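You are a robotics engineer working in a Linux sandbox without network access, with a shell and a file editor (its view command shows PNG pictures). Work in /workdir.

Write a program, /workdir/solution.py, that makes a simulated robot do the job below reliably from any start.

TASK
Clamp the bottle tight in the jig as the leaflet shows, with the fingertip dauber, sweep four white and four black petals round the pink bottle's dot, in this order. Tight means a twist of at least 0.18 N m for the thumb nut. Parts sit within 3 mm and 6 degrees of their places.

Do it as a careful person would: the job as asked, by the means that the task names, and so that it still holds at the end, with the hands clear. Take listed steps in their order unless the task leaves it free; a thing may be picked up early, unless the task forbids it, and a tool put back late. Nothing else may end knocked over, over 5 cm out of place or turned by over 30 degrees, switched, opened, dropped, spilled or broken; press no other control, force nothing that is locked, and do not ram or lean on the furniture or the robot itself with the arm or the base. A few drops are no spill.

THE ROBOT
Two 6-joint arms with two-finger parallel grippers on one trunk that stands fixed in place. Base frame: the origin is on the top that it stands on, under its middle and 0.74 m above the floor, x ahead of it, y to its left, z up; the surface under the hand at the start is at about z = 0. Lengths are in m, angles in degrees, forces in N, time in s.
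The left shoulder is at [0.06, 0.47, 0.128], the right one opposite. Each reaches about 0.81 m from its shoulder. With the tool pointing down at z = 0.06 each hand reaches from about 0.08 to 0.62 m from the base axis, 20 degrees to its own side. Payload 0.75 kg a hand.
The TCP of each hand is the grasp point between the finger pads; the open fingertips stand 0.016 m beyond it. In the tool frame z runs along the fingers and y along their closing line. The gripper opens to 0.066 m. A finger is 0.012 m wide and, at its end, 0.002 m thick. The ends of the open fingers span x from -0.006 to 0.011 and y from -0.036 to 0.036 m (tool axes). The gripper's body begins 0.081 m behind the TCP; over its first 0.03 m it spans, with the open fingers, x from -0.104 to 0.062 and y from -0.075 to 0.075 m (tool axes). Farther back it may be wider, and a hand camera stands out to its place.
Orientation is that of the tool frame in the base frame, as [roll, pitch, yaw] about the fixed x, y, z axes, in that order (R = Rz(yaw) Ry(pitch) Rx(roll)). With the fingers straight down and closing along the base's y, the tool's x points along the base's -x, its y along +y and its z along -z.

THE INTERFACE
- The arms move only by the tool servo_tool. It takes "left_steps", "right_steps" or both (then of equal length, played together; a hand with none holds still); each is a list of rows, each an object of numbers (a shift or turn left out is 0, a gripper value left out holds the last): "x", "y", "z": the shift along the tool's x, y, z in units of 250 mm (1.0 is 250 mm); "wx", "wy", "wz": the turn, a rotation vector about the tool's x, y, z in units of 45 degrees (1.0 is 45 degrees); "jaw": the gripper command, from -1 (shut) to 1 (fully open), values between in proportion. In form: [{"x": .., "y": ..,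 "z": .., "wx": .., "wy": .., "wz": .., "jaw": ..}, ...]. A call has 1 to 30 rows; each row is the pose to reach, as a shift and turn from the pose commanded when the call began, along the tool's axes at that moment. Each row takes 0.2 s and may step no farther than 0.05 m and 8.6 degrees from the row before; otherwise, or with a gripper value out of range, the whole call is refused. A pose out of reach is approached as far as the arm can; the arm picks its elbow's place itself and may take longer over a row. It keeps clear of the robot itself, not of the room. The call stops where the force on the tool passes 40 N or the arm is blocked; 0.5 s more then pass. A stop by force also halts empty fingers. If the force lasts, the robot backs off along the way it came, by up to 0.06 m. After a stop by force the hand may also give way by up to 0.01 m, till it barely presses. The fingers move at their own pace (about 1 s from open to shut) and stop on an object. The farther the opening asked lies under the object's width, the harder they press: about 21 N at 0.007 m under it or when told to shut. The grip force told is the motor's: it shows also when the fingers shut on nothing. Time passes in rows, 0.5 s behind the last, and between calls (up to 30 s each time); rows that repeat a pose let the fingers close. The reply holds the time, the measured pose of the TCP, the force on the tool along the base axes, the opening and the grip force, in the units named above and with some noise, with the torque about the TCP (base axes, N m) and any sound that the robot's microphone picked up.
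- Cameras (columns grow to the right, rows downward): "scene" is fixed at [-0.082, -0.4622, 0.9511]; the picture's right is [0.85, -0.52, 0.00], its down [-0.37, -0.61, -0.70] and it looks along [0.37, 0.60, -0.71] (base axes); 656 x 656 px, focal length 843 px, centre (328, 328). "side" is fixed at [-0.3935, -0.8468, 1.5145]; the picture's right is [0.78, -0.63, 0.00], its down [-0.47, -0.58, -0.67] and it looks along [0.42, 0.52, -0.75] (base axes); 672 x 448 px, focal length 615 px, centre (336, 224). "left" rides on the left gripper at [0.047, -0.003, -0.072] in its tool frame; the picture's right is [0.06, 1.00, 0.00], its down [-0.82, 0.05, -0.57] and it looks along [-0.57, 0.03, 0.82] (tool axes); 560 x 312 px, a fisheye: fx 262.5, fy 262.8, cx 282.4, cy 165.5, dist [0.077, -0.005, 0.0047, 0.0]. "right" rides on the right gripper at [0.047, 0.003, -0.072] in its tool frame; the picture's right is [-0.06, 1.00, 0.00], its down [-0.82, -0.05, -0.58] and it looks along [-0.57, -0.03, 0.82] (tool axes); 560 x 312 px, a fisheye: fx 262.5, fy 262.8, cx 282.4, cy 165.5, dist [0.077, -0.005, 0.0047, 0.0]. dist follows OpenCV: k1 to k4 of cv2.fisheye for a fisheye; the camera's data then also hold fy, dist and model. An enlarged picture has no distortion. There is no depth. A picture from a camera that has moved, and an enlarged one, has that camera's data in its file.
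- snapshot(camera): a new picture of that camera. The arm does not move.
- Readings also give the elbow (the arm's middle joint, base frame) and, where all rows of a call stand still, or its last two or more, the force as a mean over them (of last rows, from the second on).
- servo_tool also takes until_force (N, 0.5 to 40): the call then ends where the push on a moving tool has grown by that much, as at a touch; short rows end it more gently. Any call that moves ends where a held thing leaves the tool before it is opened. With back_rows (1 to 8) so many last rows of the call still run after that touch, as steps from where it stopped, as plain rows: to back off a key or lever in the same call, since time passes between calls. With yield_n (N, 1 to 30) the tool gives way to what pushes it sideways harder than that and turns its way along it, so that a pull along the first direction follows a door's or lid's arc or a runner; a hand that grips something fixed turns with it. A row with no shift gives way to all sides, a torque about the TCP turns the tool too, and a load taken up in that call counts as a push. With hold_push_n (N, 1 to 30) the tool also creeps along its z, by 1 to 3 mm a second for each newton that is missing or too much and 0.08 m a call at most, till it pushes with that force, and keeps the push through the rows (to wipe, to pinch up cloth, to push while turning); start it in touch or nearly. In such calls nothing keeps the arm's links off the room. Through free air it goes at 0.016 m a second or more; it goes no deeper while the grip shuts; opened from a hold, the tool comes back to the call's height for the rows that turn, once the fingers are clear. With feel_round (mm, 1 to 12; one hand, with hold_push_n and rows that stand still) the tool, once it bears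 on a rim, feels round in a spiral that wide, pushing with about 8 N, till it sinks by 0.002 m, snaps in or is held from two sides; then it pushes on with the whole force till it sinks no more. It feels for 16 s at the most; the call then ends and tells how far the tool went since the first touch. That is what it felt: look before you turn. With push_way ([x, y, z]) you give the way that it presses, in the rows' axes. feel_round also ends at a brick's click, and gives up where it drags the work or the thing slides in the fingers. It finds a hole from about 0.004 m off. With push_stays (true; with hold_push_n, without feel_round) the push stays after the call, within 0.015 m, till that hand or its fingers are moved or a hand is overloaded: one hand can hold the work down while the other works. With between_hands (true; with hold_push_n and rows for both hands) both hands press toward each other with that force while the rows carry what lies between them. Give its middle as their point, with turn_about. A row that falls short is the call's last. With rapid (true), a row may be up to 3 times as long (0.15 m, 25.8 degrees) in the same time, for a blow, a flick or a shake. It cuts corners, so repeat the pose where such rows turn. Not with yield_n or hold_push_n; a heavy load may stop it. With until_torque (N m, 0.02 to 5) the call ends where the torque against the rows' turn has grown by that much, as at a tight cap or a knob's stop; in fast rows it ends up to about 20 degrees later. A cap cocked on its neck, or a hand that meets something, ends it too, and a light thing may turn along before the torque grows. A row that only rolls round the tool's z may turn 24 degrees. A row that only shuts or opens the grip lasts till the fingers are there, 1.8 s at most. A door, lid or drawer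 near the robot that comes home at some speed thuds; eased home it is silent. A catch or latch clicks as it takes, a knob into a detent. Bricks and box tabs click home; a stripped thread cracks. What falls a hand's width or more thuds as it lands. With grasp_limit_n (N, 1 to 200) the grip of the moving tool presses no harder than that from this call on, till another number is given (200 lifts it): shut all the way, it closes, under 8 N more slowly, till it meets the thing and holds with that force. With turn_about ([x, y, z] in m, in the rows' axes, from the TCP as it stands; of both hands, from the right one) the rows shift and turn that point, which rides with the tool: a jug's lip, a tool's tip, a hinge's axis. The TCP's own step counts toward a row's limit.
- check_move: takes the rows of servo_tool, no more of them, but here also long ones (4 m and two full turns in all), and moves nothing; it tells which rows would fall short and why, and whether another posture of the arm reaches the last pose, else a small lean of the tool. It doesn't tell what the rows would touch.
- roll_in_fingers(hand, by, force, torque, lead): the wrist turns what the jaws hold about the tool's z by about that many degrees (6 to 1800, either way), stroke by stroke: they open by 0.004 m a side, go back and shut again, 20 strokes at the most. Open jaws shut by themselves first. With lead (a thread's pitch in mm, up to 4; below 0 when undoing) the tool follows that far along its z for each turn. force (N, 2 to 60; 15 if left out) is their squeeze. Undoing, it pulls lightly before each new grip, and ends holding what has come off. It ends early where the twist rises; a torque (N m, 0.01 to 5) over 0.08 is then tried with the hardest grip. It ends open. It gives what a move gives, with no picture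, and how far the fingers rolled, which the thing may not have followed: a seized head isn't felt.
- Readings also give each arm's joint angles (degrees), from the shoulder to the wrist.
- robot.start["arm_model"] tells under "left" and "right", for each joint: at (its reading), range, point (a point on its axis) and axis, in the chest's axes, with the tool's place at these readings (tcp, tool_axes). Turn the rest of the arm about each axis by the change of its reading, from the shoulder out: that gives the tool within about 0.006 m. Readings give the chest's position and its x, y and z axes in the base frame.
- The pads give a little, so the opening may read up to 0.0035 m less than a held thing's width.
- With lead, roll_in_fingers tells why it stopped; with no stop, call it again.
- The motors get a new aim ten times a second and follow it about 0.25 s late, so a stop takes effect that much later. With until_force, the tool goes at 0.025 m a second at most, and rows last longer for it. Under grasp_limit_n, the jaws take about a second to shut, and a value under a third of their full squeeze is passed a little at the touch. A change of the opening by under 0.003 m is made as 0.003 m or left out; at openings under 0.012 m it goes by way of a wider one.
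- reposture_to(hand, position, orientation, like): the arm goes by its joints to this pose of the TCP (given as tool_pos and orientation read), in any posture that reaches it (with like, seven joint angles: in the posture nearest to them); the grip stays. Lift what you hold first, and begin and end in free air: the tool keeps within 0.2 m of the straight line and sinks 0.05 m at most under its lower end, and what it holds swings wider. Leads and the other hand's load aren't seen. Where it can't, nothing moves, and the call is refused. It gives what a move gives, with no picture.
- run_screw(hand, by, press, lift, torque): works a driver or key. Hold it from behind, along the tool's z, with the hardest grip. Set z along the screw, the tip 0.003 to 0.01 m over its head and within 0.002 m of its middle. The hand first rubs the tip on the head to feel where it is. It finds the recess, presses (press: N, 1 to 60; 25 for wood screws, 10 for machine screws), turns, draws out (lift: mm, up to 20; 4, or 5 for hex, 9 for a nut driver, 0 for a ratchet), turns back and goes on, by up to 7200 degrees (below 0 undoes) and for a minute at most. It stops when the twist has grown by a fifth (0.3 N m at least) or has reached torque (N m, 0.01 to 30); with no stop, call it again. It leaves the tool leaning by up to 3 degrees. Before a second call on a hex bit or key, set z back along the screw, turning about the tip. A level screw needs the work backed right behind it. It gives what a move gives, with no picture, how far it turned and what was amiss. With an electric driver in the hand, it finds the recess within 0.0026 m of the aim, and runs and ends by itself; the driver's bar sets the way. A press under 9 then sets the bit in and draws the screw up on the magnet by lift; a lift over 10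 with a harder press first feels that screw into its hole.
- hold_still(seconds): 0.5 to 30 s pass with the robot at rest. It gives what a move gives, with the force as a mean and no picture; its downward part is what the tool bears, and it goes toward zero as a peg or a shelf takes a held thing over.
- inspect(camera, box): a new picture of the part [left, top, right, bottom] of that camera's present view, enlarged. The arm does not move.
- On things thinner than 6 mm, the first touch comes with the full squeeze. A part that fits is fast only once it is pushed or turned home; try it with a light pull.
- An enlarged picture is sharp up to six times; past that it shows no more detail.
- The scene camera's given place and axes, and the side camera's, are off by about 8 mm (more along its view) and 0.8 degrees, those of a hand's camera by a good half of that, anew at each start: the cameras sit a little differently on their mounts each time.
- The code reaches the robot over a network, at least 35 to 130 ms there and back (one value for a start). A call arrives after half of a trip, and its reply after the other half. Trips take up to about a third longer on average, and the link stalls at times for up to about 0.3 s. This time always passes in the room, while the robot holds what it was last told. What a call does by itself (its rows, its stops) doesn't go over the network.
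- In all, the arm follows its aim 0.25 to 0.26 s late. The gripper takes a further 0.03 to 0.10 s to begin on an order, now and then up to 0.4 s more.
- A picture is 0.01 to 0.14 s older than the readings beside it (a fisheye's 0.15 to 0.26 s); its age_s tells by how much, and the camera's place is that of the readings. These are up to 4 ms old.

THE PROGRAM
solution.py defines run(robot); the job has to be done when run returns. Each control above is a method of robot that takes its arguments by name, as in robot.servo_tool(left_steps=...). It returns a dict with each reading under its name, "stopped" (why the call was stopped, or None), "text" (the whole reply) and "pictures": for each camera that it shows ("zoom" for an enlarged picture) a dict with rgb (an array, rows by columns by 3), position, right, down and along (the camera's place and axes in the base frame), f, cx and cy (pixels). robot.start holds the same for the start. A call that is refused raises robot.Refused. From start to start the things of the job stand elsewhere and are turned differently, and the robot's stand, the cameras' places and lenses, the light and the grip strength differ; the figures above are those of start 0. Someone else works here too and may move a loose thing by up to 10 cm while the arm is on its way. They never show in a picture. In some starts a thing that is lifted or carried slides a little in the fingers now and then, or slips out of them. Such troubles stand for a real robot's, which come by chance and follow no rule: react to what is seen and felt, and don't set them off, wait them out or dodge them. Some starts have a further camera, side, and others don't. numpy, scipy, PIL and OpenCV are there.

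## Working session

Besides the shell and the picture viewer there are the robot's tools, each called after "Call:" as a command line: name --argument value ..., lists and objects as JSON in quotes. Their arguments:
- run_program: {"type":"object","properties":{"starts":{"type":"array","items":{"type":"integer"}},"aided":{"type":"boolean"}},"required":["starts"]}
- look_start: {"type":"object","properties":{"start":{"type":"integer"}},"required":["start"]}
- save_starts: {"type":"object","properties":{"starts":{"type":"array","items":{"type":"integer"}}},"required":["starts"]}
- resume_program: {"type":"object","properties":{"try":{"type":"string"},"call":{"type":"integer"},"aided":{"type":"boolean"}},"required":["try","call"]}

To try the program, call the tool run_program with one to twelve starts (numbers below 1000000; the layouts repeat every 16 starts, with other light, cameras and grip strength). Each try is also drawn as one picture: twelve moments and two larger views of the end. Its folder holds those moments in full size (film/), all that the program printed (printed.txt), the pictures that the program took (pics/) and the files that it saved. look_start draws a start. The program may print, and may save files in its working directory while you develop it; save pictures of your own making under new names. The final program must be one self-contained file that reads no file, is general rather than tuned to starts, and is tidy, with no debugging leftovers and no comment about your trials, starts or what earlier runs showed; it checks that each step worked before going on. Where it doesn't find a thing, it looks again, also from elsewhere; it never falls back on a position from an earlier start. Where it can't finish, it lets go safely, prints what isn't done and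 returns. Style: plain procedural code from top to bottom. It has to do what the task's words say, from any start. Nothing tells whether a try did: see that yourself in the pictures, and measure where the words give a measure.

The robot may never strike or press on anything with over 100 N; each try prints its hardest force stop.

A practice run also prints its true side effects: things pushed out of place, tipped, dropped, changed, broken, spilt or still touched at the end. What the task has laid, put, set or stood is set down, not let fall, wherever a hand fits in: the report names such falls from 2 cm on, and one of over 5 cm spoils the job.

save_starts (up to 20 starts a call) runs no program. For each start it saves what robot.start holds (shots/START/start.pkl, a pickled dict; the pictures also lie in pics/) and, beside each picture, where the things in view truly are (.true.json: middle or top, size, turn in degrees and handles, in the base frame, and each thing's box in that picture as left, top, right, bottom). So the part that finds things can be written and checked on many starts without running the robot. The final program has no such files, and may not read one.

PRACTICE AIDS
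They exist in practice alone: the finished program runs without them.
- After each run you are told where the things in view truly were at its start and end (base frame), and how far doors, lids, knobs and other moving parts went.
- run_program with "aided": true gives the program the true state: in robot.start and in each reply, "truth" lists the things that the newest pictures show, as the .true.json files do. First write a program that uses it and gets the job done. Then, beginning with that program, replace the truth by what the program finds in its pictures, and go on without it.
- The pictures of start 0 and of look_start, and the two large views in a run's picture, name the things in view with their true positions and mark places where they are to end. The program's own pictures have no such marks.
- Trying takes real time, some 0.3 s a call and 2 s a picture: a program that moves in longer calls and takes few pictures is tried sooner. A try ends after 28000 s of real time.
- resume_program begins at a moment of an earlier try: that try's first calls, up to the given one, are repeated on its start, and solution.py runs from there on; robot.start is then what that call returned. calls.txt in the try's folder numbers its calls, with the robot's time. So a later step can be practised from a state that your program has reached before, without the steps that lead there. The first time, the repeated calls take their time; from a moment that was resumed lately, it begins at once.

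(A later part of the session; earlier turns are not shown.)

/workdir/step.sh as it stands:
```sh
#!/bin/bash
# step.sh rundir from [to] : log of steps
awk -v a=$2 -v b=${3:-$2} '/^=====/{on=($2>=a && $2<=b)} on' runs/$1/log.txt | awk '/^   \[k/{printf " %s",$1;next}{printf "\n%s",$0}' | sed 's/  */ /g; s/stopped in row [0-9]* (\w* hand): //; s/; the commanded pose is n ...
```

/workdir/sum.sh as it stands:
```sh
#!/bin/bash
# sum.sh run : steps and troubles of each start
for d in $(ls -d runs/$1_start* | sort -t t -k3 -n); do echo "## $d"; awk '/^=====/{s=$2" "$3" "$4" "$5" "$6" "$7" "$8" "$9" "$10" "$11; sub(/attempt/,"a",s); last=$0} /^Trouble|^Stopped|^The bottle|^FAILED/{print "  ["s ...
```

```bash
cd /workdir; cat src/j_paint.py src/k_main.py dev_hooks.py
```

```text
# ---------------------------------------------------------------- the dauber

DAUBER_GRIP = grip_pose(0, 38, -28)
DAUBER_SEAT = (0, 0, 4 * MM)    # where its tip stands in the block


def facing(arm, point):
    """The upright dauber's pose with its tip at a point, turned so that the hand leans toward the arm's foot."""
    return pose(point) @ turn("z", np.arctan2(*(arm["foot"] - point)[1::-1]) / DEG)


def take_dauber(arm, room):
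    """Draws the dauber out of its block, which is found under it."""
    dauber = loose(room, HANDLE)[0]
    holder = {**placed(HOLDER["shape"], shift(*dauber["pose"][:2, 3])), "kind": HOLDER}
    set_opening(arm, 34, 4)
    travel(arm, room, facing(arm, dauber["pose"][:3, 3]) @ shift(0.04, 0, 0.03) @ DAUBER_GRIP)
    for way, mm, degrees in (((0.015, 0, 0.005), 6, 25), ((0, 0, 0), 2, 2)):
        view = snapshot(arm)
        if not sight_part(arm, room, holder, view, mm, degrees):
            raise Failed("the dauber's block is not where it was")
        dauber["pose"] = upright = facing(arm, carry(holder["pose"], DAUBER_SEAT))
        if not sight_part(arm, room, dauber, view, 1, 0, 3):
            raise Failed("the dauber is not seen in its block")
        dauber["pose"] = upright
        glide(arm, facing(arm, dauber["pose"][:3, 3]) @ shift(*way) @ DAUBER_GRIP, 10)
    settle(arm, facing(arm, dauber["pose"][:3, 3]) @ DAUBER_GRIP, (1, 1, 1.5), 1.0)
    arm["grip"] = inv(hand_pose(arm)) @ dauber["pose"]
    set_opening(arm, 0, 3)
    debug("closed", arm["opening"])
    if not 11 < arm["opening"] < 20:
        raise Failed("the fingers missed the dauber")
    room["parts"] = [part for part in room["parts"] if part["kind"] is not HOLDER] + [holder]
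    dauber.update(kind=DAUBER, shape=DAUBER["shape"])
    arm["load"] = dauber
    glide(arm, shift(z=0.05) @ hand_pose(arm), 6)
    check_load(arm, room, snapshot(arm))


def ease_down(arm, place):
    """Lowers the held part to a place in small steps that also mend its line. Returns False where it lags behind."""
    planned = off_place(arm, place)[2]
    for _ in range(70):
        off = off_place(arm, place)
        if off[2] < 1.5 * MM or off[2] - planned > 9 * MM:
            break
        down = 1.8 * MM if np.linalg.norm(off[:2]) < 0.9 * MM else 0.4 * MM
        planned -= down
        glide(arm, place @ from_vector(off * [0.5, 0.5, 1, 0.6, 0.6, 0.6] - [0, 0, down, 0, 0, 0]) @ inv(arm["grip"]), rest=0)
    debug("eased", show(off), planned / MM)
    return off_place(arm, place)[2] < 6 * MM


def put_dauber_back(arm, room):
    """Stands the dauber in its block, without pushing: the fit is close and the block is light."""
    if not arm["load"]:
        take_dauber(arm, room)
    dauber, holder = arm["load"], loose(room, HOLDER)[0]
    travel(arm, room, shift(z=0.055) @ facing(arm, carry(holder["pose"], DAUBER_SEAT)) @ inv(arm["grip"]))
    for height, mm in ((42, 6), (35, 2)):
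        view = snapshot(arm)
        check_load(arm, room, view)
        if not sight_part(arm, room, holder, view, mm, mm):
            raise Failed("the dauber's block is not where it was")
        place = facing(arm, carry(holder["pose"], DAUBER_SEAT))
        settle(arm, shift(z=height * MM) @ place, (0.8, 0.8, 2), 0.7, point=arm["grip"])
    if not ease_down(arm, place):
        raise Failed("the dauber does not go into its block")
    let_go(arm, 34)
    dauber.update(kind=HANDLE, shape=HANDLE["shape"], pose=place)
    look_at_seated(arm, room, dauber)
    if np.linalg.norm(dauber["pose"][:3, 3] - place[:3, 3]) > 7 * MM:
        raise Failed("the dauber does not stand in its block")


# ---------------------------------------------------------------- painting

BALL = shift(z=6 * MM)         # the middle of the dauber's round tip
BODY = 35.8 * MM               # the bottle's radius
PRESS = 2.0 * MM               # how far the tip's command lies under what it touches, for a good newton
FRICTION = 0.7
GIVE = np.array([[0.4, 0, -0.25], [0, 2.85, 0], [-0.25, 0, 1]])    # the arm's relative give: inward, sideways, upward


def ball(arm):
    return (hand_pose(arm) @ arm["grip"] @ BALL)[:3, 3]


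def round_dot(dot, along, across, above=0.0):
    """Points over the bottle's side, from their distances along its surface from the dot."""
    angle = np.asarray(across) / BODY
    return carry(dot, np.stack([along + 0 * angle, (BODY + above) * np.sin(angle), (BODY + above) * np.cos(angle) - BODY], -1))


def creep(arm, point, elbow=0.4):
    """Sends the tip's command to a point and tilts the hand so that the elbow opens by at least so many degrees.

    The joints then keep sliding the same way and their friction stays the same, so that the
    command's lead over the tip tells how hard it presses. Returns that lead.
    """
    aim, held = arm["aim"], inv(arm["grip"] @ BALL)
    inward = unit((arm["foot"] - aim[:3, 3]) * [1, 1, 0])
    tilted = Rotation.from_rotvec(np.outer([0, 1], np.cross(inward, [0, 0, DEG]))).as_matrix() @ aim[:3, :3]
    angles = [angles_for(arm, T @ held) for T in (aim, pose(point, tilted[0]), pose(point, tilted[1]))]
    if any(each is None for each in angles):
        raise Failed("the dauber's way is out of reach")
    before, level, leaning = angles
    tilt = max((before[2] - elbow - level[2]) / (leaning[2] - level[2]), 0.2)
    tools = forward(arm, np.array([before, level + tilt * (leaning - level)]))[0]
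    play(arm, [row(to_vector(inv(tools[0]) @ tools[1]))])
    arm["aim"] = true_pose(arm, level + tilt * (leaning - level)) @ inv(held)
    return arm["aim"][:3, 3] - ball(arm)


def touch_down(arm, point, doubt):
    """Sets the tip's middle lightly down on a point whose height is known within doubt.

    Returns the lead that the command has in free air.
    """
    above = facing(arm, point) @ shift(0.008, 0, doubt + 0.013) @ turn("y", 9)
    settle(arm, above, (3, 3, 2), 1.5, point=arm["grip"] @ BALL)
    arm["aim"] = hand_pose(arm) @ arm["grip"] @ BALL
    leads = [creep(arm, arm["aim"][:3, 3] - 0.004 * above[:3, 0], 2.0) for _ in range(2)][1:]
    for height in (6, 4, 2, 0):
        lead = np.r_[np.mean(leads[-2:], 0)[:2], np.mean(leads, 0)[2]]
        leads.append(creep(arm, point + lead + [0, 0, doubt + height * MM]))
    debug("leads", np.array(leads)[:, 2] / MM)
    lead = np.mean(leads[-4:], 0)
    while ball(arm)[2] > point[2] - doubt - 2 * MM:
        height = ball(arm)[2]
        creep(arm, np.r_[point[:2], height - PRESS] + lead)
        debug("   down", (ball(arm) - point) / MM, (arm["aim"][:3, 3] - ball(arm) - lead) / MM)
        if height - ball(arm)[2] < 0.8 * MM:
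            return lead
    raise Failed("the dauber's tip meets nothing")


def sweep(arm, dot, radius, start, end):
    """Sweeps one petal, an arc round the dot. The arm is soft sideways: its command must run ahead by what it gives."""
    def arc(angle):
        place = radius * np.cos(angle * DEG), radius * np.sin(angle * DEG)
        point = round_dot(dot, *place, 6 * MM)
        return point, unit(point - round_dot(dot, *place))

    point, normal = arc(start)
    lead, axes = touch_down(arm, point, 3 * MM), facing(arm, point)[:3, :3]
    sunk = min((ball(arm) - point) @ normal / normal[2], 1 * MM)
    stride, angle, extra = np.sign(end - start) * 2.2 * MM / radius / DEG, start, np.zeros(3)
    for _ in range(40):
        if (end - angle) / stride < 0.3:
            glide(arm, shift(z=0.03) @ hand_pose(arm), 15)
            return
        point, normal = arc(angle + stride)
        way = arc(angle + 1.4 * stride)[0] - ball(arm)
        way = unit(way - (way @ normal) * normal)
        push = FRICTION * way - normal
        ahead = axes @ (GIVE @ axes.T @ (PRESS * push / -push[2]) + [0, 0.8 * MM * way @ axes[:, 1], 0])
        now = creep(arm, point + lead + ahead + extra + [0, 0, sunk])
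        miss = point - ball(arm)
        height = -miss @ normal / normal[2]
        sunk = min(sunk, (sunk + height) / 2) if height < sunk else sunk - 0.3 * max(height - sunk - 0.5 * MM, 0)
        extra += 0.4 * (miss + [0, 0, height]) * [1, 1, 0]
        local = carry(inv(dot), ball(arm))
        across = BODY * np.arctan2(local[1], local[2] + BODY)
        angle += wrap(np.arctan2(across, local[0]) / DEG - angle)
        debug("  r %.1f a %.0f h %.1f" % (np.hypot(local[0], across) / MM, angle, height / MM), "extra", extra @ axes / MM, "lead", (now - lead) @ axes / MM)
    raise Failed("the dauber does not get along its petal")


def look_past_dauber(arm, room, point, aside=0.04):
    """A view of a point from beside it, with the dauber upright and measured afresh."""
    travel(arm, room, facing(arm, point) @ shift(0.04, aside, 0.05) @ inv(arm["grip"]))
    view = snapshot(arm)
    for _ in range(2):
        check_load(arm, room, view)
    sight_jig(arm, room, view)
    return with_tones(arm, view)


def tip_paint(arm, view):
    """The paint that shows on the dauber's tip, or None."""
    spots = np.array(list(product((2.5, 4), (-2, 0, 2), (2, 3)))) * MM
    light, _, yellow = np.median(sample(view["tones"], project(view, carry(inv(arm["mount"]) @ arm["grip"], spots))), 0)
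    debug("tip", light, yellow)
    return "black" if light < -0.52 else "white" if yellow < -0.1 else None


def sight_paints(arm, room):
    """Finds the blobs on the palette afresh: from either side of it, else from high above."""
    middle = (room["paints"]["white"] + room["paints"]["black"]) / 2
    for aside in (0.065, -0.065, None):
        views = [look_past_dauber(arm, room, middle + [0, 0, 0.01], aside)] if aside else look_round(arm, room, FAR_FAN)
        record("pal", arm, views[0], grip=arm["grip"])
        paints = find_paints(views, middle, 0.13)
        if paints:
            room["paints"] = paints
            return
    raise Failed("the palette is not found")


def dip(arm, room, paint):
    """Loads the dauber's tip from a blob on the palette."""
    sight_paints(arm, room)
    point = room["paints"][paint] + [0, 0, 8 * MM]
    travel(arm, room, facing(arm, point) @ shift(0.008, 0, 0.03) @ inv(arm["grip"]))
    touch_down(arm, point, 5 * MM)
    debug("dip", (ball(arm) - point) / MM)
    glide(arm, shift(z=0.04) @ hand_pose(arm), 15)


def unrolled(view, dot, reach):
    """The bottle's side round a dot, in cells of half a millimetre: distances along and across, tones and what is shown."""
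    along, across = np.meshgrid(*[np.arange(-half, half, 0.5 * MM) for half in reach])
    return (along, across, *shown_at(view, view["tones"], round_dot(dot, along, across)))


def sight_dot(view, dot, reach):
    """The dot's frame, from the darkest spot on the bottle within reach (along, across) of a guess; None if there is none."""
    along, across, tones, shown = unrolled(view, dot, np.array(reach) + 0.012)
    light = tones[..., 0]
    dark = (cv2.GaussianBlur(light, (0, 0), 14) - cv2.GaussianBlur(light, (0, 0), 4)) * (cv2.erode(np.uint8(shown), np.ones((25, 25))) > 0)
    dark *= (np.abs(along) < reach[0]) & (np.abs(across) < reach[1])
    spot = np.array([along.flat[dark.argmax()], across.flat[dark.argmax()]])
    if dark.max() < 0.1:
        return None
    for _ in range(3):
        near = np.hypot(along - spot[0], across - spot[1]) < 9 * MM
        weight = (np.percentile(light[near], 80) - 0.1 - light).clip(0) * near
        spot = np.array([(weight * along).sum(), (weight * across).sum()]) / weight.sum()
    debug("dot by", spot / MM, "darkness", dark.max())
    return dot @ shift(spot[0], 0, -BODY) @ turn("x", -spot[1] / BODY / DEG) @ shift(z=BODY)


def find_dot(arm, room):
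    """Finds the dot on the bottle's upper side, from either side of it."""
    guess = room["jig"]["pose"] @ shift(0, -0.055, AXIS * MM + BODY) @ turn("z", 90)
    for aside in (0.04, -0.04):
        room["dot"] = sight_dot(look_past_dauber(arm, room, guess[:3, 3], aside), guess, (0.03, 0.022))
        if room["dot"] is not None:
            debug("DOT", where(room, room["dot"]))
            return
    raise Failed("the bottle's dot is not found")


def paint_petal(arm, room, paint, radius, start, end):
    """Dips the dauber and sweeps a petal, and sees that the tip has taken the paint and that the petal shows."""
    if not arm["load"]:
        take_dauber(arm, room)
    if room["dot"] is None:
        find_dot(arm, room)
    dip(arm, room, paint)
    dot = room["dot"]
    before = look_past_dauber(arm, room, dot[:3, 3])
    record("w", arm, before, dot=dot, grip=arm["grip"])
    if tip_paint(arm, before) != paint:
        raise Failed("the dauber has not taken the %s paint" % paint)
    seen = sight_dot(before, dot, (0.006, 0.006)) if paint == "white" else None
    if seen is not None and np.linalg.norm(seen[:3, 3] - dot[:3, 3]) > 2.5 * MM:
        dot = room["dot"] = seen
    glide(arm, facing(arm, dot[:3, 3]) @ shift(0.02, 0, 0.03) @ inv(arm["grip"]))
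    sweep(arm, dot, radius * MM, start, end)
    after = look_past_dauber(arm, room, dot[:3, 3])
    record("w", arm, after, dot=dot, grip=arm["grip"])
    angles = np.linspace(start, end, 9)[3:6] * DEG
    middle = round_dot(dot, radius * MM * np.cos(angles), radius * MM * np.sin(angles))[None]
    light, red, _ = (shown_at(after, after["tones"], middle)[0] - shown_at(before, before["tones"], middle)[0]).mean((0, 1))
    debug("petal change", light, red)
    if red > -0.025 if paint == "white" else light > -0.04:
        raise Failed("a %s petal does not show on the bottle" % paint)

# ---------------------------------------------------------------- the job

# For each arm: where it looks from, and what it looks for.
DUTIES = {"left": (NEAR_FAN + FAR_FAN[::-1], ((BOTTLE, 1), (STOP, 2), (SADDLE, 2), (REST, 1), (BAR, 1), (NUT, 2))),
          "right": (FAR_FAN, ((HANDLE, 1),))}
# Petals: the paint, the distance from the dot in mm, and the angles at which the arc starts and ends.
PETALS = [("white", 16.3, *ends) for ends in ((-5, 95), (185, 85), (5, -95), (175, 275))]
PETALS += [("black", 12.5, *ends) for ends in ((-50, 50), (130, 230), (140, 40), (220, 320))]


def get_clear(arm, room):
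    """After a failed step: finds out whether the hand still holds its part, and draws it away from the work."""
    note(arm, arm["robot"].hold_still(seconds=1.0))
    if arm["load"] and arm["opening"] < arm["load"]["kind"]["width"] - 5:
        forget(room, arm["load"])
        arm["load"] = None
    if not arm["load"]:
        set_opening(arm, max(arm["opening"] + 10, 30), 3)
        if hand_pose(arm)[2, 3] < 0.17:
            glide(arm, hand_pose(arm) @ shift(z=-0.03), 8)
    for _ in range(7):
        points = carry(hand_pose(arm), cargo_of(arm) if arm["load"] else hand_skin(round(arm["opening"])))
        if points[:, 2].min() > (0.04 if arm["load"] else 0.11) and distance_to(obstacles(arm, room), points[None])[0] > 0.008:
            break
        glide(arm, shift(z=0.02) @ hand_pose(arm), 8, rest=0)


def persist(arm, room, step, *arguments):
    """Does a step; where it fails, gets clear, looks over the table again and starts it anew."""
    for attempt in range(5):
        try:
            if attempt:
                get_clear(arm, room)
                if not arm["load"] and room["walls"]:
                    find_loose(arm, room, *DUTIES[arm["side"]])
            mark(step, arguments, attempt)
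            return step(arm, room, *arguments)
        except Failed as failure:
            print("Trouble:", failure)
            trouble = failure
    raise trouble


def put_down(arm, room):
    """Ends an arm's work safely: stands whatever it holds on the table, and goes home."""
    get_clear(arm, room)
    if arm["load"]:
        if arm["load"]["kind"] is DAUBER:
            put_dauber_back(arm, room)
        elif arm["load"]["kind"] is BOTTLE:
            lay_bottle(arm, room)
        else:
            set_aside(arm, room)
    go_home(arm, room)


def survey(left, right, room):
    """Calibrates both arms on the jig, and finds the walls, the rack and the loose parts."""
    persist(right, room, calibrate_on_jig)
    views = persist(right, room, look_round, DUTIES["right"][0])
    persist(right, room, go_home)
    persist(left, room, calibrate_on_jig)
    left_views = persist(left, room, look_round, DUTIES["left"][0])
    room["walls"] = find_walls(left_views + views)
    room["racks"] = find_rack(left_views, room)
    persist(left, room, find_loose, *DUTIES["left"], left_views)


def find_tools(arm, room):
    """Finds the dauber and the paints on the palette."""
    views = find_loose(arm, room, *DUTIES["right"])
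    room["paints"] = find_paints(views, arm["foot"] + [0.35, 0.2, 0], 0.35)
    if not room["paints"]:
        room["paints"] = find_paints(look_round(arm, room, FAR_FAN, -10), arm["foot"] + [0.35, 0.2, 0], 0.35)
    if not room["paints"]:
        raise Failed("the palette is not found")


def run(robot):
    robot = Counter(robot)
    left, right = new_arm(robot, "left"), new_arm(robot, "right")
    room = {"jig": None, "racks": [], "parts": [], "walls": [], "paints": None, "dot": None}
    STATE.update(robot=robot, left=left, right=right, room=room)
    to_do = ["saddles", "end stops", "neck rest", "bottle", "clamp bar", "thumb nuts", "white petals", "black petals",
             "dauber back in its block"]
    arm = None
    try:
        room["jig"] = find_jig(robot)
        survey(left, right, room)
        arm = left
        for y in (-105, -15):
            persist(arm, room, fit_part, SADDLE, (0, y, SLOT_FLOOR), 12)
        to_do.remove("saddles")
        for y in (-154, 154):
            persist(arm, room, fit_part, STOP, (0, y, SLOT_FLOOR), 12)
        to_do.remove("end stops")
        persist(arm, room, fit_part, REST, (0, 90, PLATE), 105)
        to_do.remove("neck rest")
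        persist(arm, room, fit_bottle)
        to_do.remove("bottle")
        persist(arm, room, fit_part, BAR, (0, 90, 92), 31)
        to_do.remove("clamp bar")
        nuts = []
        for x, y in STUDS[::-1]:
            nuts.append(persist(arm, room, fit_part, NUT, (x, y, 113), 10))
            persist(arm, room, fasten, nuts[-1])
        persist(arm, room, fasten, nuts[0])
        to_do.remove("thumb nuts")
        persist(arm, room, go_home)

        arm = right
        persist(arm, room, find_tools)
        for paint in ("white", "black"):
            for petal in PETALS:
                if petal[0] == paint:
                    persist(arm, room, paint_petal, *petal)
            to_do.remove(paint + " petals")
        persist(arm, room, put_dauber_back)
        to_do.remove("dauber back in its block")
        persist(arm, room, go_home)
        print("The bottle is clamped and the petals are painted.")
    except Failed as failure:
        print("Stopped: %s. Not done: %s." % (failure, ", ".join(to_do) or "going home"))
        for _ in range(3 if arm else 0):
            try:
                put_down(arm, room)
                break
            except Failed as further:
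                print("Trouble:", further)
    finally:
        finish(robot)

import pickle
np.set_printoptions(precision=2,suppress=True,linewidth=200)
RECORDS=[];KEPT=[0]
import builtins,os
def print(*a,flush=True):
    if os.getcwd()=='/workdir': return builtins.print(*a,flush=True)
    with open('log.txt','a') as f: builtins.print(*a,file=f)
def debug(*a): print(*a)
def show(v): return np.r_[v[:3]/MM,v[3:]/DEG]
def gap(A,B): return show(to_vector(inv(A)@B))
def draw(view,camera,things,blockers=(),scale=2,col=(255,0,0)):
    im=cv2.resize(view['rgb'],None,fx=scale,fy=scale,interpolation=cv2.INTER_CUBIC)
    for t in things:
        e=visible_edges(view,camera,t,list(things)+list(blockers))
        if not len(e): continue
        px,n=traces(view,inv(camera)@t['pose'],e)
        o,s=nearest_steps(view,px,n,2,t["shape"].get("tint"))
        for p,oo,ss in zip((px+0.5)*scale-0.5,o,s):
            cv2.circle(im,(int(round(p[0]*16)),int(round(p[1]*16))),12,(0,255,0) if abs(oo)<1.2 and ss>0.055 else col,-1,cv2.LINE_AA,4)
    return im
def keep(name,view,camera,things,blockers=()):
    KEPT[0]+=1
    cv2.imwrite('k%03d_%s.jpg'%(KEPT[0],name),draw(view,camera,things,blockers,2 if view.get('model')=='fisheye' else 1)[...,::-1])
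    print('   [k%03d]'%KEPT[0])
def record(name,arm,view,**more):
    RECORDS.append(dict(name=name,side=arm['side'],view={k:x for k,x in view.items() if k not in("image","tones","open","blockers")},tool=hand_pose(arm),mount=arm['mount'],angles=arm['angles'],read=arm['read'],opening=arm['opening'],errors=arm['errors'],**more))
def dump():
    pickle.dump(RECORDS,open('records.pkl','wb'))
class Counter:
    def __init__(s,r): s.r=r; s.n=0; s.start=r.start; s.Refused=r.Refused
    def __getattr__(s,k):
        f=getattr(s.r,k)
        def g(**kw):
            s.n+=1; return f(**kw)
        return g
def save_state(name,robot,**state):
    def strip(o):
        return {k:(None if k in('robot','reply') else v) for k,v in o.items()} if isinstance(o,dict) and 'robot' in o else o
    pickle.dump({'n':robot.n,**{k:strip(v) for k,v in state.items()}},open('state_%s.pkl'%name,'wb'))
    print('STATE',name,'after call',robot.n,flush=True)
def load_state(path,robot):
    st=pickle.load(open(path,'rb'));kinds={k['name']:k for k in(SADDLE,STOP,REST,BOTTLE,BAR,NUT,HOLDER,HANDLE)}
    robot.n=st.get('n',273)
    for v in st.values():
        if isinstance(v,dict) and 'robot' in v: v['robot']=robot;note(v,robot.hold_still(seconds=0.5))
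    for p in st['room']['parts']:
        p['kind']=kinds.get(p['kind']['name'],p['kind']);p['shape']=p['kind']['shape']
    return st
def refresh(room):
    room['jig']['shape']=jig_shape()
    for f in room['fixtures']+room['walls']: f['shape'].setdefault('tint',None)
STATE={}
def mark(step,arguments,attempt):
    robot=STATE['robot'];k=STATE['k']=STATE.get('k',0)+1
    name=step.__name__+''.join(' '+(a['name'] if isinstance(a,dict) and 'name' in a else str(a) if isinstance(a,(str,int,float)) or (isinstance(a,tuple) and not isinstance(a[0],tuple)) else '') for a in arguments)
    print('=====',k,name,'attempt',attempt,'call',robot.n,'t',max(STATE[s]['reply']['t'] for s in('left','right')))
    def strip(o): return {k:(None if k in('robot','reply') else v) for k,v in o.items()}
    pickle.dump({'n':robot.n,'left':strip(STATE['left']),'right':strip(STATE['right']),'room':STATE['room']},open('state_%02d.pkl'%k,'wb'))
def finish(robot):
    print('===== END call',robot.n,'t',max(STATE[s]['reply']['t'] for s in('left','right')));dump()
def resume(robot,path):
    robot=Counter(robot);st=pickle.load(open(path,'rb'))
    kinds={(k['name'],len(k['skin'])):k for k in(SADDLE,STOP,REST,BOTTLE,BAR,NUT,HOLDER,HANDLE,DAUBER)}
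    robot.n=st['n']
    for s in('left','right'): st[s]['robot']=robot
    reply=robot.hold_still(seconds=0.5)
    for s in('left','right'): note(st[s],reply)
    for p in st['room']['parts']:
        p['kind']=kinds[p['kind']['name'],len(p['kind']['skin'])];p['shape']=p['kind']['shape']
    STATE.update(robot=robot,left=st['left'],right=st['right'],room=st['room'])
    return robot,st['left'],st['right'],st['room']
```

```bash
cd /workdir; ./sum.sh 036; ls runs | tail -20
```

```text
## runs/036_start1
  [12 fit_bottle a 0 call 256 t 495.6  ] Trouble: the bottle does not lie midway between the end stops
  [13 fit_bottle a 1 call 394 t 680.8  ] Trouble: the bottle does not lie midway between the end stops
  [14 fit_bottle a 2 call 491 t 811.9  ] Trouble: the bottle does not lie midway between the end stops
  [15 fit_bottle a 3 call 589 t 941.9  ] Trouble: the bottle does not lie midway between the end stops
  [16 fit_bottle a 4 call 694 t 1079.4  ] Trouble: the bottle does not lie midway between the end stops
  [16 fit_bottle a 4 call 694 t 1079.4  ] Stopped: the bottle does not lie midway between the end stops. Not done: bottle, clamp bar, thumb nuts, white petals, black petals, dauber back in its block.
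  ===== END call 776 t 1186.9
## runs/036_start2
  [12 fit_bottle a 0 call 284 t 483.3  ] Trouble: the bottle does not lie midway between the end stops
  [13 fit_bottle a 1 call 435 t 664.0  ] Trouble: the bottle does not lie midway between the end stops
  [14 fit_bottle a 2 call 536 t 788.5  ] Trouble: the bottle does not lie midway between the end stops
  [15 fit_bottle a 3 call 637 t 911.8  ] Trouble: the bottle does not lie midway between the end stops
  [16 fit_bottle a 4 call 752 t 1045.1  ] Trouble: the bottle does not lie midway between the end stops
  [16 fit_bottle a 4 call 752 t 1045.1  ] Stopped: the bottle does not lie midway between the end stops. Not done: bottle, clamp bar, thumb nuts, white petals, black petals, dauber back in its block.
  ===== END call 831 t 1140.4
## runs/036_start3
  [9 fit_part end stop (0, -154, 6.0) 12 a 0] Trouble: the end stop does not go into its place
  [10 fit_part end stop (0, -154, 6.0) 12 a 1] Trouble: the left arm finds no clear way
  [11 fit_part end stop (0, -154, 6.0) 12 a 2] Trouble: the left arm finds no clear way
  [12 fit_part end stop (0, -154, 6.0) 12 a 3] Trouble: the left arm finds no clear way
  [13 fit_part end stop (0, -154, 6.0) 12 a 4] Trouble: the left arm finds no clear way
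  [13 fit_part end stop (0, -154, 6.0) 12 a 4] Stopped: the left arm finds no clear way. Not done: end stops, neck rest, bottle, clamp bar, thumb nuts, white petals, black petals, dauber back in its b
  [13 fit_part end stop (0, -154, 6.0) 12 a 4] Trouble: the left arm finds no clear way
  [13 fit_part end stop (0, -154, 6.0) 12 a 4] Trouble: the left arm finds no clear way
  [13 fit_part end stop (0, -154, 6.0) 12 a 4] Trouble: the left arm finds no clear way
  ===== END call 271 t 496.1
## runs/036_start4
  [18 fasten a 0 call 642 t 1060.4  ] Trouble: a move of the left arm was refused: the rows must be a list of 1 to 30 entries
  [30 put_dauber_back a 0 call 1097 t 1591.1  ] Trouble: the dauber does not go into its block
  [31 put_dauber_back a 1 call 1137 t 1627.9  ] Trouble: the dauber does not go into its block
  [33 go_home a 0 call 1229 t 1707.0  ] The bottle is clamped and the petals are painted.
  ===== END call 1230 t 1712.9
## runs/036_start5
  [7 fit_part saddle (0, -105, 6.0) 12 a 0 call] Trouble: the saddle does not sit right
  [13 fit_bottle a 0 call 338 t 633.0  ] Trouble: the left arm stopped in row 4 (left hand): the force on the tool passed its limit at 45 N (the readings are from after the stop)
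  [14 fit_bottle a 1 call 384 t 696.0  ] Trouble: the left arm stopped in row 1 (left hand): the held thing left the tool
  [15 fit_bottle a 2 call 433 t 777.3  ] Trouble: the bottle is not where it was
  [16 fit_bottle a 3 call 460 t 837.5  ] Trouble: the bottle is not where it was
  [17 fit_bottle a 4 call 487 t 886.7  ] Trouble: the bottle is not where it was
  [17 fit_bottle a 4 call 487 t 886.7  ] Stopped: the bottle is not where it was. Not done: bottle, clamp bar, thumb nuts, white petals, black petals, dauber back in its block.
  ===== END call 495 t 914.4
## runs/036_start6
  [12 fit_bottle a 0 call 271 t 507.7  ] Trouble: the bottle does not lie midway between the end stops
  [13 fit_bottle a 1 call 417 t 689.3  ] Trouble: the bottle does not lie midway between the end stops
  [16 fit_part thumb nut (-36, 90, 113) 10 a 0] Trouble: the thumb nut is not where it was
  [21 fasten a 0 call 873 t 1323.3  ] Trouble: a move of the left arm was refused: the rows must be a list of 1 to 30 entries
  [22 fasten a 1 call 904 t 1365.0  ] Trouble: a move of the left arm was refused: the rows must be a list of 1 to 30 entries
  [23 fasten a 2 call 935 t 1406.7  ] Trouble: a move of the left arm was refused: the rows must be a list of 1 to 30 entries
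  [24 fasten a 3 call 966 t 1448.9  ] Trouble: a move of the left arm was refused: the rows must be a list of 1 to 30 entries
  [25 fasten a 4 call 997 t 1489.6  ] Trouble: a move of the left arm was refused: the rows must be a list of 1 to 30 entries
  [25 fasten a 4 call 997 t 1489.6  ] Stopped: a move of the left arm was refused: the rows must be a list of 1 to 30 entries. Not done: thumb nuts, white petals, black petals, dauber back in its bloc
  ===== END call 1010 t 1509.4
## runs/036_start7
  [11 fit_part neck rest (0, 90, 18.0) 105 a 0] Trouble: the left arm stopped in row 6 (left hand): the held thing left the tool
  [12 fit_part neck rest (0, 90, 18.0) 105 a 1] Trouble: the neck rest is not found
  [13 fit_part neck rest (0, 90, 18.0) 105 a 2] Trouble: the neck rest is not where it was
  [14 fit_part neck rest (0, 90, 18.0) 105 a 3] Trouble: the neck rest is not found
  [15 fit_part neck rest (0, 90, 18.0) 105 a 4] Trouble: the neck rest is not found
  [15 fit_part neck rest (0, 90, 18.0) 105 a 4] Stopped: the neck rest is not found. Not done: neck rest, bottle, clamp bar, thumb nuts, white petals, black petals, dauber back in its block.
  ===== END call 457 t 953.3
## runs/036_start8
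  [10 fit_part end stop (0, 154, 6.0) 12 a 0] Trouble: the end stop does not go into its place
  [12 fit_part neck rest (0, 90, 18.0) 105 a 0] Trouble: the left arm stopped in row 10 (left hand): the held thing left the tool
  [13 fit_part neck rest (0, 90, 18.0) 105 a 1] Trouble: the neck rest is not found
  [14 fit_part neck rest (0, 90, 18.0) 105 a 2] Trouble: the neck rest is not found
  [15 fit_part neck rest (0, 90, 18.0) 105 a 3] Trouble: the neck rest is not found
  [16 fit_part neck rest (0, 90, 18.0) 105 a 4] Trouble: the neck rest is not found
  [16 fit_part neck rest (0, 90, 18.0) 105 a 4] Stopped: the neck rest is not found. Not done: neck rest, bottle, clamp bar, thumb nuts, white petals, black petals, dauber back in its block.
  ===== END call 517 t 1042.6
## runs/036_start9
  [8 fit_part saddle (0, -15, 6.0) 12 a 0 call] Trouble: the saddle does not go into its place
  [12 fit_part neck rest (0, 90, 18.0) 105 a 0] Trouble: the neck rest is not found
  [14 fit_bottle a 0 call 388 t 697.2  ] Trouble: the bottle does not lie midway between the end stops
  [15 fit_bottle a 1 call 529 t 875.2  ] Trouble: the bottle does not lie midway between the end stops
  [22 fasten a 0 call 911 t 1439.8  ] Trouble: a move of the left arm was refused: the rows must be a list of 1 to 30 entries
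  [23 fasten a 1 call 943 t 1484.3  ] Trouble: a move of the left arm was refused: the rows must be a list of 1 to 30 entries
  [24 fasten a 2 call 975 t 1527.3  ] Trouble: a move of the left arm was refused: the rows must be a list of 1 to 30 entries
  [25 fasten a 3 call 1007 t 1570.5  ] Trouble: a move of the left arm was refused: the rows must be a list of 1 to 30 entries
  [26 fasten a 4 call 1038 t 1610.7  ] Trouble: a move of the left arm was refused: the rows must be a list of 1 to 30 entries
  [26 fasten a 4 call 1038 t 1610.7  ] Stopped: a move of the left arm was refused: the rows must be a list of 1 to 30 entries. Not done: thumb nuts, white petals, black petals, dauber back in its blo
  ===== END call 1050 t 1629.8
## runs/036_start10
  [18 fasten a 0 call 617 t 1043.2  ] Trouble: a move of the left arm was refused: the rows must be a list of 1 to 30 entries
  [19 fasten a 1 call 649 t 1087.0  ] Trouble: a move of the left arm was refused: the rows must be a list of 1 to 30 entries
  [20 fasten a 2 call 680 t 1128.6  ] Trouble: a move of the left arm was refused: the rows must be a list of 1 to 30 entries
  [21 fasten a 3 call 711 t 1172.0  ] Trouble: a move of the left arm was refused: the rows must be a list of 1 to 30 entries
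  [22 fasten a 4 call 743 t 1216.4  ] Trouble: a move of the left arm was refused: the rows must be a list of 1 to 30 entries
  [22 fasten a 4 call 743 t 1216.4  ] Stopped: a move of the left arm was refused: the rows must be a list of 1 to 30 entries. Not done: thumb nuts, white petals, black petals, dauber back in its bloc
  ===== END call 756 t 1238.9
## runs/036_start11
  [21 paint_petal white 16.3 -5 95 a 0 call 723] Trouble: the dauber has not taken the white paint
  [26 paint_petal black 12.5 -50 50 a 0 call 944] Trouble: the dauber has not taken the black paint
  [27 paint_petal black 12.5 -50 50 a 1 call 961] Trouble: a black petal does not show on the bottle
  [33 go_home a 0 call 1228 t 1723.0  ] The bottle is clamped and the petals are painted.
  ===== END call 1229 t 1728.2
## runs/036_start12
  [18 fasten a 0 call 660 t 1127.5  ] Trouble: a move of the left arm was refused: the rows must be a list of 1 to 30 entries
  [19 fasten a 1 call 692 t 1169.6  ] Trouble: a move of the left arm was refused: the rows must be a list of 1 to 30 entries
  [20 fasten a 2 call 724 t 1212.2  ] Trouble: a move of the left arm was refused: the rows must be a list of 1 to 30 entries
  [21 fasten a 3 call 756 t 1253.5  ] Trouble: a move of the left arm was refused: the rows must be a list of 1 to 30 entries
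  [22 fasten a 4 call 788 t 1296.0  ] Trouble: a move of the left arm was refused: the rows must be a list of 1 to 30 entries
  [22 fasten a 4 call 788 t 1296.0  ] Stopped: a move of the left arm was refused: the rows must be a list of 1 to 30 entries. Not done: thumb nuts, white petals, black petals, dauber back in its bloc
  ===== END call 801 t 1318.4
031_start5
031_start6
031_start8
031_start9
032_start0
033_start0
034_start0
035_start0
036_start1
036_start10
036_start11
036_start12
036_start2
036_start3
036_start4
036_start5
036_start6
036_start7
036_start8
036_start9
```

```bash
cd /workdir; ./step.sh 036_start3 9 10; ./step.sh 036_start8 10 11 | cut -c1-130
```

```text
===== 9 fit_part end stop (0, -154, 6.0) 12 attempt 0 call 165 t 343.9
grasp [ 157.04 376.24 -179.61] [0.74 0. 0. 0. 0. ]
grasp [ 157.06 275.4 -179.86] [0.89 0. 0. 0. 0. ]
way with 1 vias; gaps [20. 20. 20.]
end stop match 0.93 of 138 [ 3.43 1.17 0.54 0.32 -0. -0.18] [k023]
end stop match 0.97 of 116 [-0.23 -0.26 -0.93 -0.34 -0.04 -0.59] [k024]
settled [-0.68 0.38 -1.03 -0.05 -0.12 -0.1 ]
closed 10.9 21.9
load match 0.94 of 118 [-0.29 -0.18 1.08 0.06 0.12 0.49] [k025]
load match 0.98 of 139 [-3.12 -0.46 0.06 -0.42 3.53 0.01] [k026]
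fetched 0.697673009786424 [ 0.06 -0.01 -1. ] [-2.7 0.24 57.38]
way with 3 vias; gaps [ 8.58 20. 20. 20. 20. ]
load match 0.95 of 139 [ 0.65 0.06 -2.49 0.03 -0.77 -0.02] [k027]
jig match 1.00 of 206 [ 0.22 0.09 0.03 0.11 -0.53 0.15] [k028]
lined up True [-0.65 0.15 20.8 -0.1 -0.08 -0.06]
load match 0.98 of 139 [ 0.27 0.05 0.06 0.05 -0.22 -0.05] [k029]
jig match 1.00 of 184 [ 0.5 0.09 0.11 0.04 -0.26 0.02] [k030]
lined up True [-0.48 -0.52 15.37 -0.12 0.15 -0.1 ]
 push: it sank and bears again, or is held from two sides 404.4 [-2.07 2.84 7.89]
felt [ 7.8 0.81 2.92 -1.57 0.28 -0.7 ]
 push: None 406.0 [ 2.96 -8.16 8.36]
load match 0.59 of 136 [ 0.09 0.01 4.31 -0.56 4.6 0.07] [k031]
load match 0.95 of 81 [-5.16 0.05 4.99 -0.53 10.29 0.1 ] [k032]
jig match 0.96 of 184 [-0.6 0.22 0.11 0.06 -0.05 -0.08] [k033]
seen [ 2.03 1.37 7.81 -1.71 10.73 -0.51]
load match 0.97 of 92 [-2.7 -0.09 -0.43 0.34 2.43 0. ] [k034]
jig match 0.99 of 238 [ 0.27 -0.16 -0.29 -0.04 0.04 0.04] [k035]
lined up True [ 0.6 0.42 19.67 0.4 0.57 -0.02]
load match 0.98 of 92 [ 0.07 -0.04 0.04 -0. -0.09 0.15] [k036]
jig match 0.98 of 163 [ 0.21 -0.22 -0.41 0.06 0.07 0.09] [k037]
lined up False [-0.15 0.19 12.74 0.03 -0.03 0.04]
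 push: it sank and bears again, or is held from two sides 426.4 [ 0.44 -3.71 7.6 ]
felt [ 7.5 1.41 5.37 -0.04 -0.43 -0.41]
 push: None 427.9 [ 7.25 -13.59 8.26]
load match 0.82 of 84 [ 0.82 -0. 1.74 -0.21 3.71 -0.13] [k038]
jig match 1.00 of 139 [-1.02 0.37 0.09 -0.12 0.02 -0.1 ] [k039]
seen [ 7.38 1.03 6.75 -0.1 3.37 -0.26]
load match 0.82 of 84 [-0.31 -0.07 -0.05 0.11 0.27 -0.11] [k040]
jig match 1.00 of 178 [ 0.29 -0.13 0.13 0.02 -0.01 0. ] [k041]
lined up False [ 0.33 0.11 22.64 0.09 -0.02 0.14]
load match 0.85 of 84 [-0.64 -0.12 -0.02 0.27 0.98 -0.25] [k042]
jig match 0.97 of 164 [-0.29 0.39 1.31 0. 0.04 -0.09] [k043]
lined up False [-0.4 -0.62 14.98 0.1 0.2 -0.05]
 push: None 467.5 [-4.18 1.45 8.28]
felt [ 1.97 0.15 2.84 0.93 -0.81 -0.88]
 push: None 469.1 [-5.3 1.19 9.3 ]
load match 0.65 of 78 [ 1.41 0.07 -1.06 -0.52 3.28 0.31] [k044]
jig match 0.99 of 143 [-0.16 -0.16 -2.09 0.13 0.02 0.01] [k045]
seen [ 2.52 0.33 3.7 0.66 2.46 -0.76]
Trouble: the end stop does not go into its place
===== 10 fit_part end stop (0, -154, 6.0) 12 attempt 1 call 265 t 480.0
fetched 0.9237904947232566 [ 0.4 -0.02 -0.92] [-8.24 0.35 54.2 ]
Trouble: the left arm finds no clear way


===== 10 fit_part end stop (0, 154, 6.0) 12 attempt 0 call 201 t 410.9
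grasp [ 156.82 276.17 -179.75] [0.49 0. 0. 0. 0. ]
way with 1 vias; gaps [20. 20. 20.]
end stop match 0.86 of 145 [ 2.91 1.23 3.22 0.67 -0.04 0.09] [k034]
end stop match 0.97 of 121 [ 0.35 0.07 -0.8 -0.09 -0.35 -0.12] [k035]
settled [-0.49 -0.18 0.56 -0.09 -0.13 0.19]
closed 10.7 32.5
load match 0.98 of 132 [-0.67 0.38 -0.03 -0.35 -0.87 -0.32] [k036]
load match 0.98 of 171 [-3.08 -0.13 -0.37 0.23 2.78 0.23] [k037]
fetched 0.3842372538082736 [ 0.03 -0. -1. ] [-3.23 -0.17 57.39]
way with 1 vias; gaps [ 9.71 20. 20. ]
load match 0.98 of 172 [ 0.07 -0.15 -0.31 -0.1 -0.78 -0.13] [k038]
jig match 0.99 of 366 [ 0.13 -0.03 0.05 0.11 -0.07 0.04] [k039]
lined up True [-0.18 0.57 18.42 0.14 0.11 0.16]
load match 0.98 of 171 [0.18 0.34 0.36 0.23 0.39 0.23] [k040]
jig match 1.00 of 296 [-0.06 0.45 0.1 0.07 -0.07 0. ] [k041]
lined up True [ 0.15 0.15 14.43 -0.02 -0.18 -0.02]
 push: None 468.7 [-2.4 0.86 8.99]
felt [-4.04 -0.3 10.41 1.35 0.55 -0.76]
 push: None 472.4 [-4.32 -1.58 10.21]
load match 0.99 of 142 [-3.53 -0.08 0.81 0.07 4.28 0.05] [k042]
jig match 0.99 of 252 [ 0.13 -0.11 0.35 0.12 0.02 0.02] [k043]
seen [-7.59 -0.13 10.9 1.57 4.81 -0.67]
load match 0.91 of 172 [-1.19 0.79 0.87 0.67 2.66 1.27] [k044]
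jig match 0.99 of 289 [-0.1 -0.45 -0.38 -0.21 0.06 -0.1 ] [k045]
lined up True [-0.67 0.21 19. 0.04 0.14 0.19]
load match 0.85 of 171 [ 0.16 0.21 0.19 0.15 0.05 -0.02] [k046]
jig match 0.98 of 263 [-0.14 0.1 0.09 -0.04 -0.13 -0.04] [k047]
lined up False [ 2.77 -3.19 14.18 -0.63 -0.51 0.21]
 push: None 507.8 [ 0.21 -1.35 9.04]
felt [ 1.35 -2.01 13.39 0.34 0.22 -0.74]
 push: None 511.5 [ 2.93 -3.77 10.32]
load match 0.99 of 168 [-0.32 -0.82 -0.18 -0.82 -0.64 -1.3 ] [k048]
jig match 0.98 of 239 [-0.06 0.27 -0.06 0.16 0.12 0.09] [k049]
seen [ 0.9 -3.3 13.26 -0.41 -0.43 -1.61]
load match 0.99 of 169 [-0.19 -0.12 -0.16 -0.07 0. -0.06] [k050]
jig match 0.99 of 251 [ 0.11 -0.21 -0.02 -0.01 -0.04 0.03] [k051]
lined up True [-0.69 0.14 18.37 0.13 0.21 0.17]
load match 0.98 of 168 [ 0.36 0.35 0.29 0.28 -0.05 0.12] [k052]
jig match 0.99 of 267 [-0.01 0.1 0.1 0.02 0.01 0.01] [k053]
lined up True [ 0.11 -0.48 13.41 -0.08 -0.1 -0.17]
 push: it sank and bears again, or is held from two sides 543.9 [-0.61 1.15 8.75]
felt [ 3.08 1.4 7.24 -0.48 0.71 0.23]
 push: None 545.5 [-0.93 0.44 10.57]
load match 0.75 of 138 [-3. 0.3 1.56 -0.16 5.2 -0.5 ] [k054]
jig match 1.00 of 211 [ 0.09 0.3 0.35 0.21 -0.09 -0.04] [k055]
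seen [ 0.82 1.6 7.72 -0.46 6. -0.32]
Trouble: the end stop does not go into its place
===== 11 fit_part end stop (0, 154, 6.0) 12 attempt 1 call 284 t 551.4
fetched 0.30497140747528023 [ 0.22 0. -0.97] [-10.3 -0.95 53.38]
load match 0.91 of 144 [-5.4 -0.35 0.21 0.09 5.66 0.51] [k056]
jig match 0.98 of 318 [ 0.32 -0.15 -0.04 0.02 -0.17 -0. ] [k057]
lined up True [-0.9 0.52 20.48 -0.19 0.69 -0.02]
load match 0.96 of 143 [-0.06 0.19 0.08 0.11 0.12 0.19] [k058]
jig match 0.99 of 238 [-0.02 0.19 -0.24 -0.07 0. -0.09] [k059]
lined up False [ 1.61 -1.01 13.93 -0.26 -0.38 0.14]
 push: it sank and bears again, or is held from two sides 574.8 [-3.84 1.05 8. ]
felt [-0.94 1.48 3. -0.23 -1.15 -0.2 ]
 push: None 576.5 [-0.59 1.1 10.9 ]
load match 0.94 of 123 [ 1.22 0.3 0.07 0.07 -1.37 -0.04] [k060]
jig match 1.00 of 201 [-0.36 0.13 0.11 0.13 0.13 0.03] [k061]
seen [ 0.3 1.68 2.69 -0.14 -2.66 -0.05]
jig match 0.98 of 433 [ 0.06 -0.35 -0.37 -0.12 -0.02 0.03]
end stop match 0.96 of 140 [0.06 0.01 0.71 0.3 0.1 0.05] [k062]
SEATED end stop [0.06 0.01 0.71 0.3 0.1 0.05]
```

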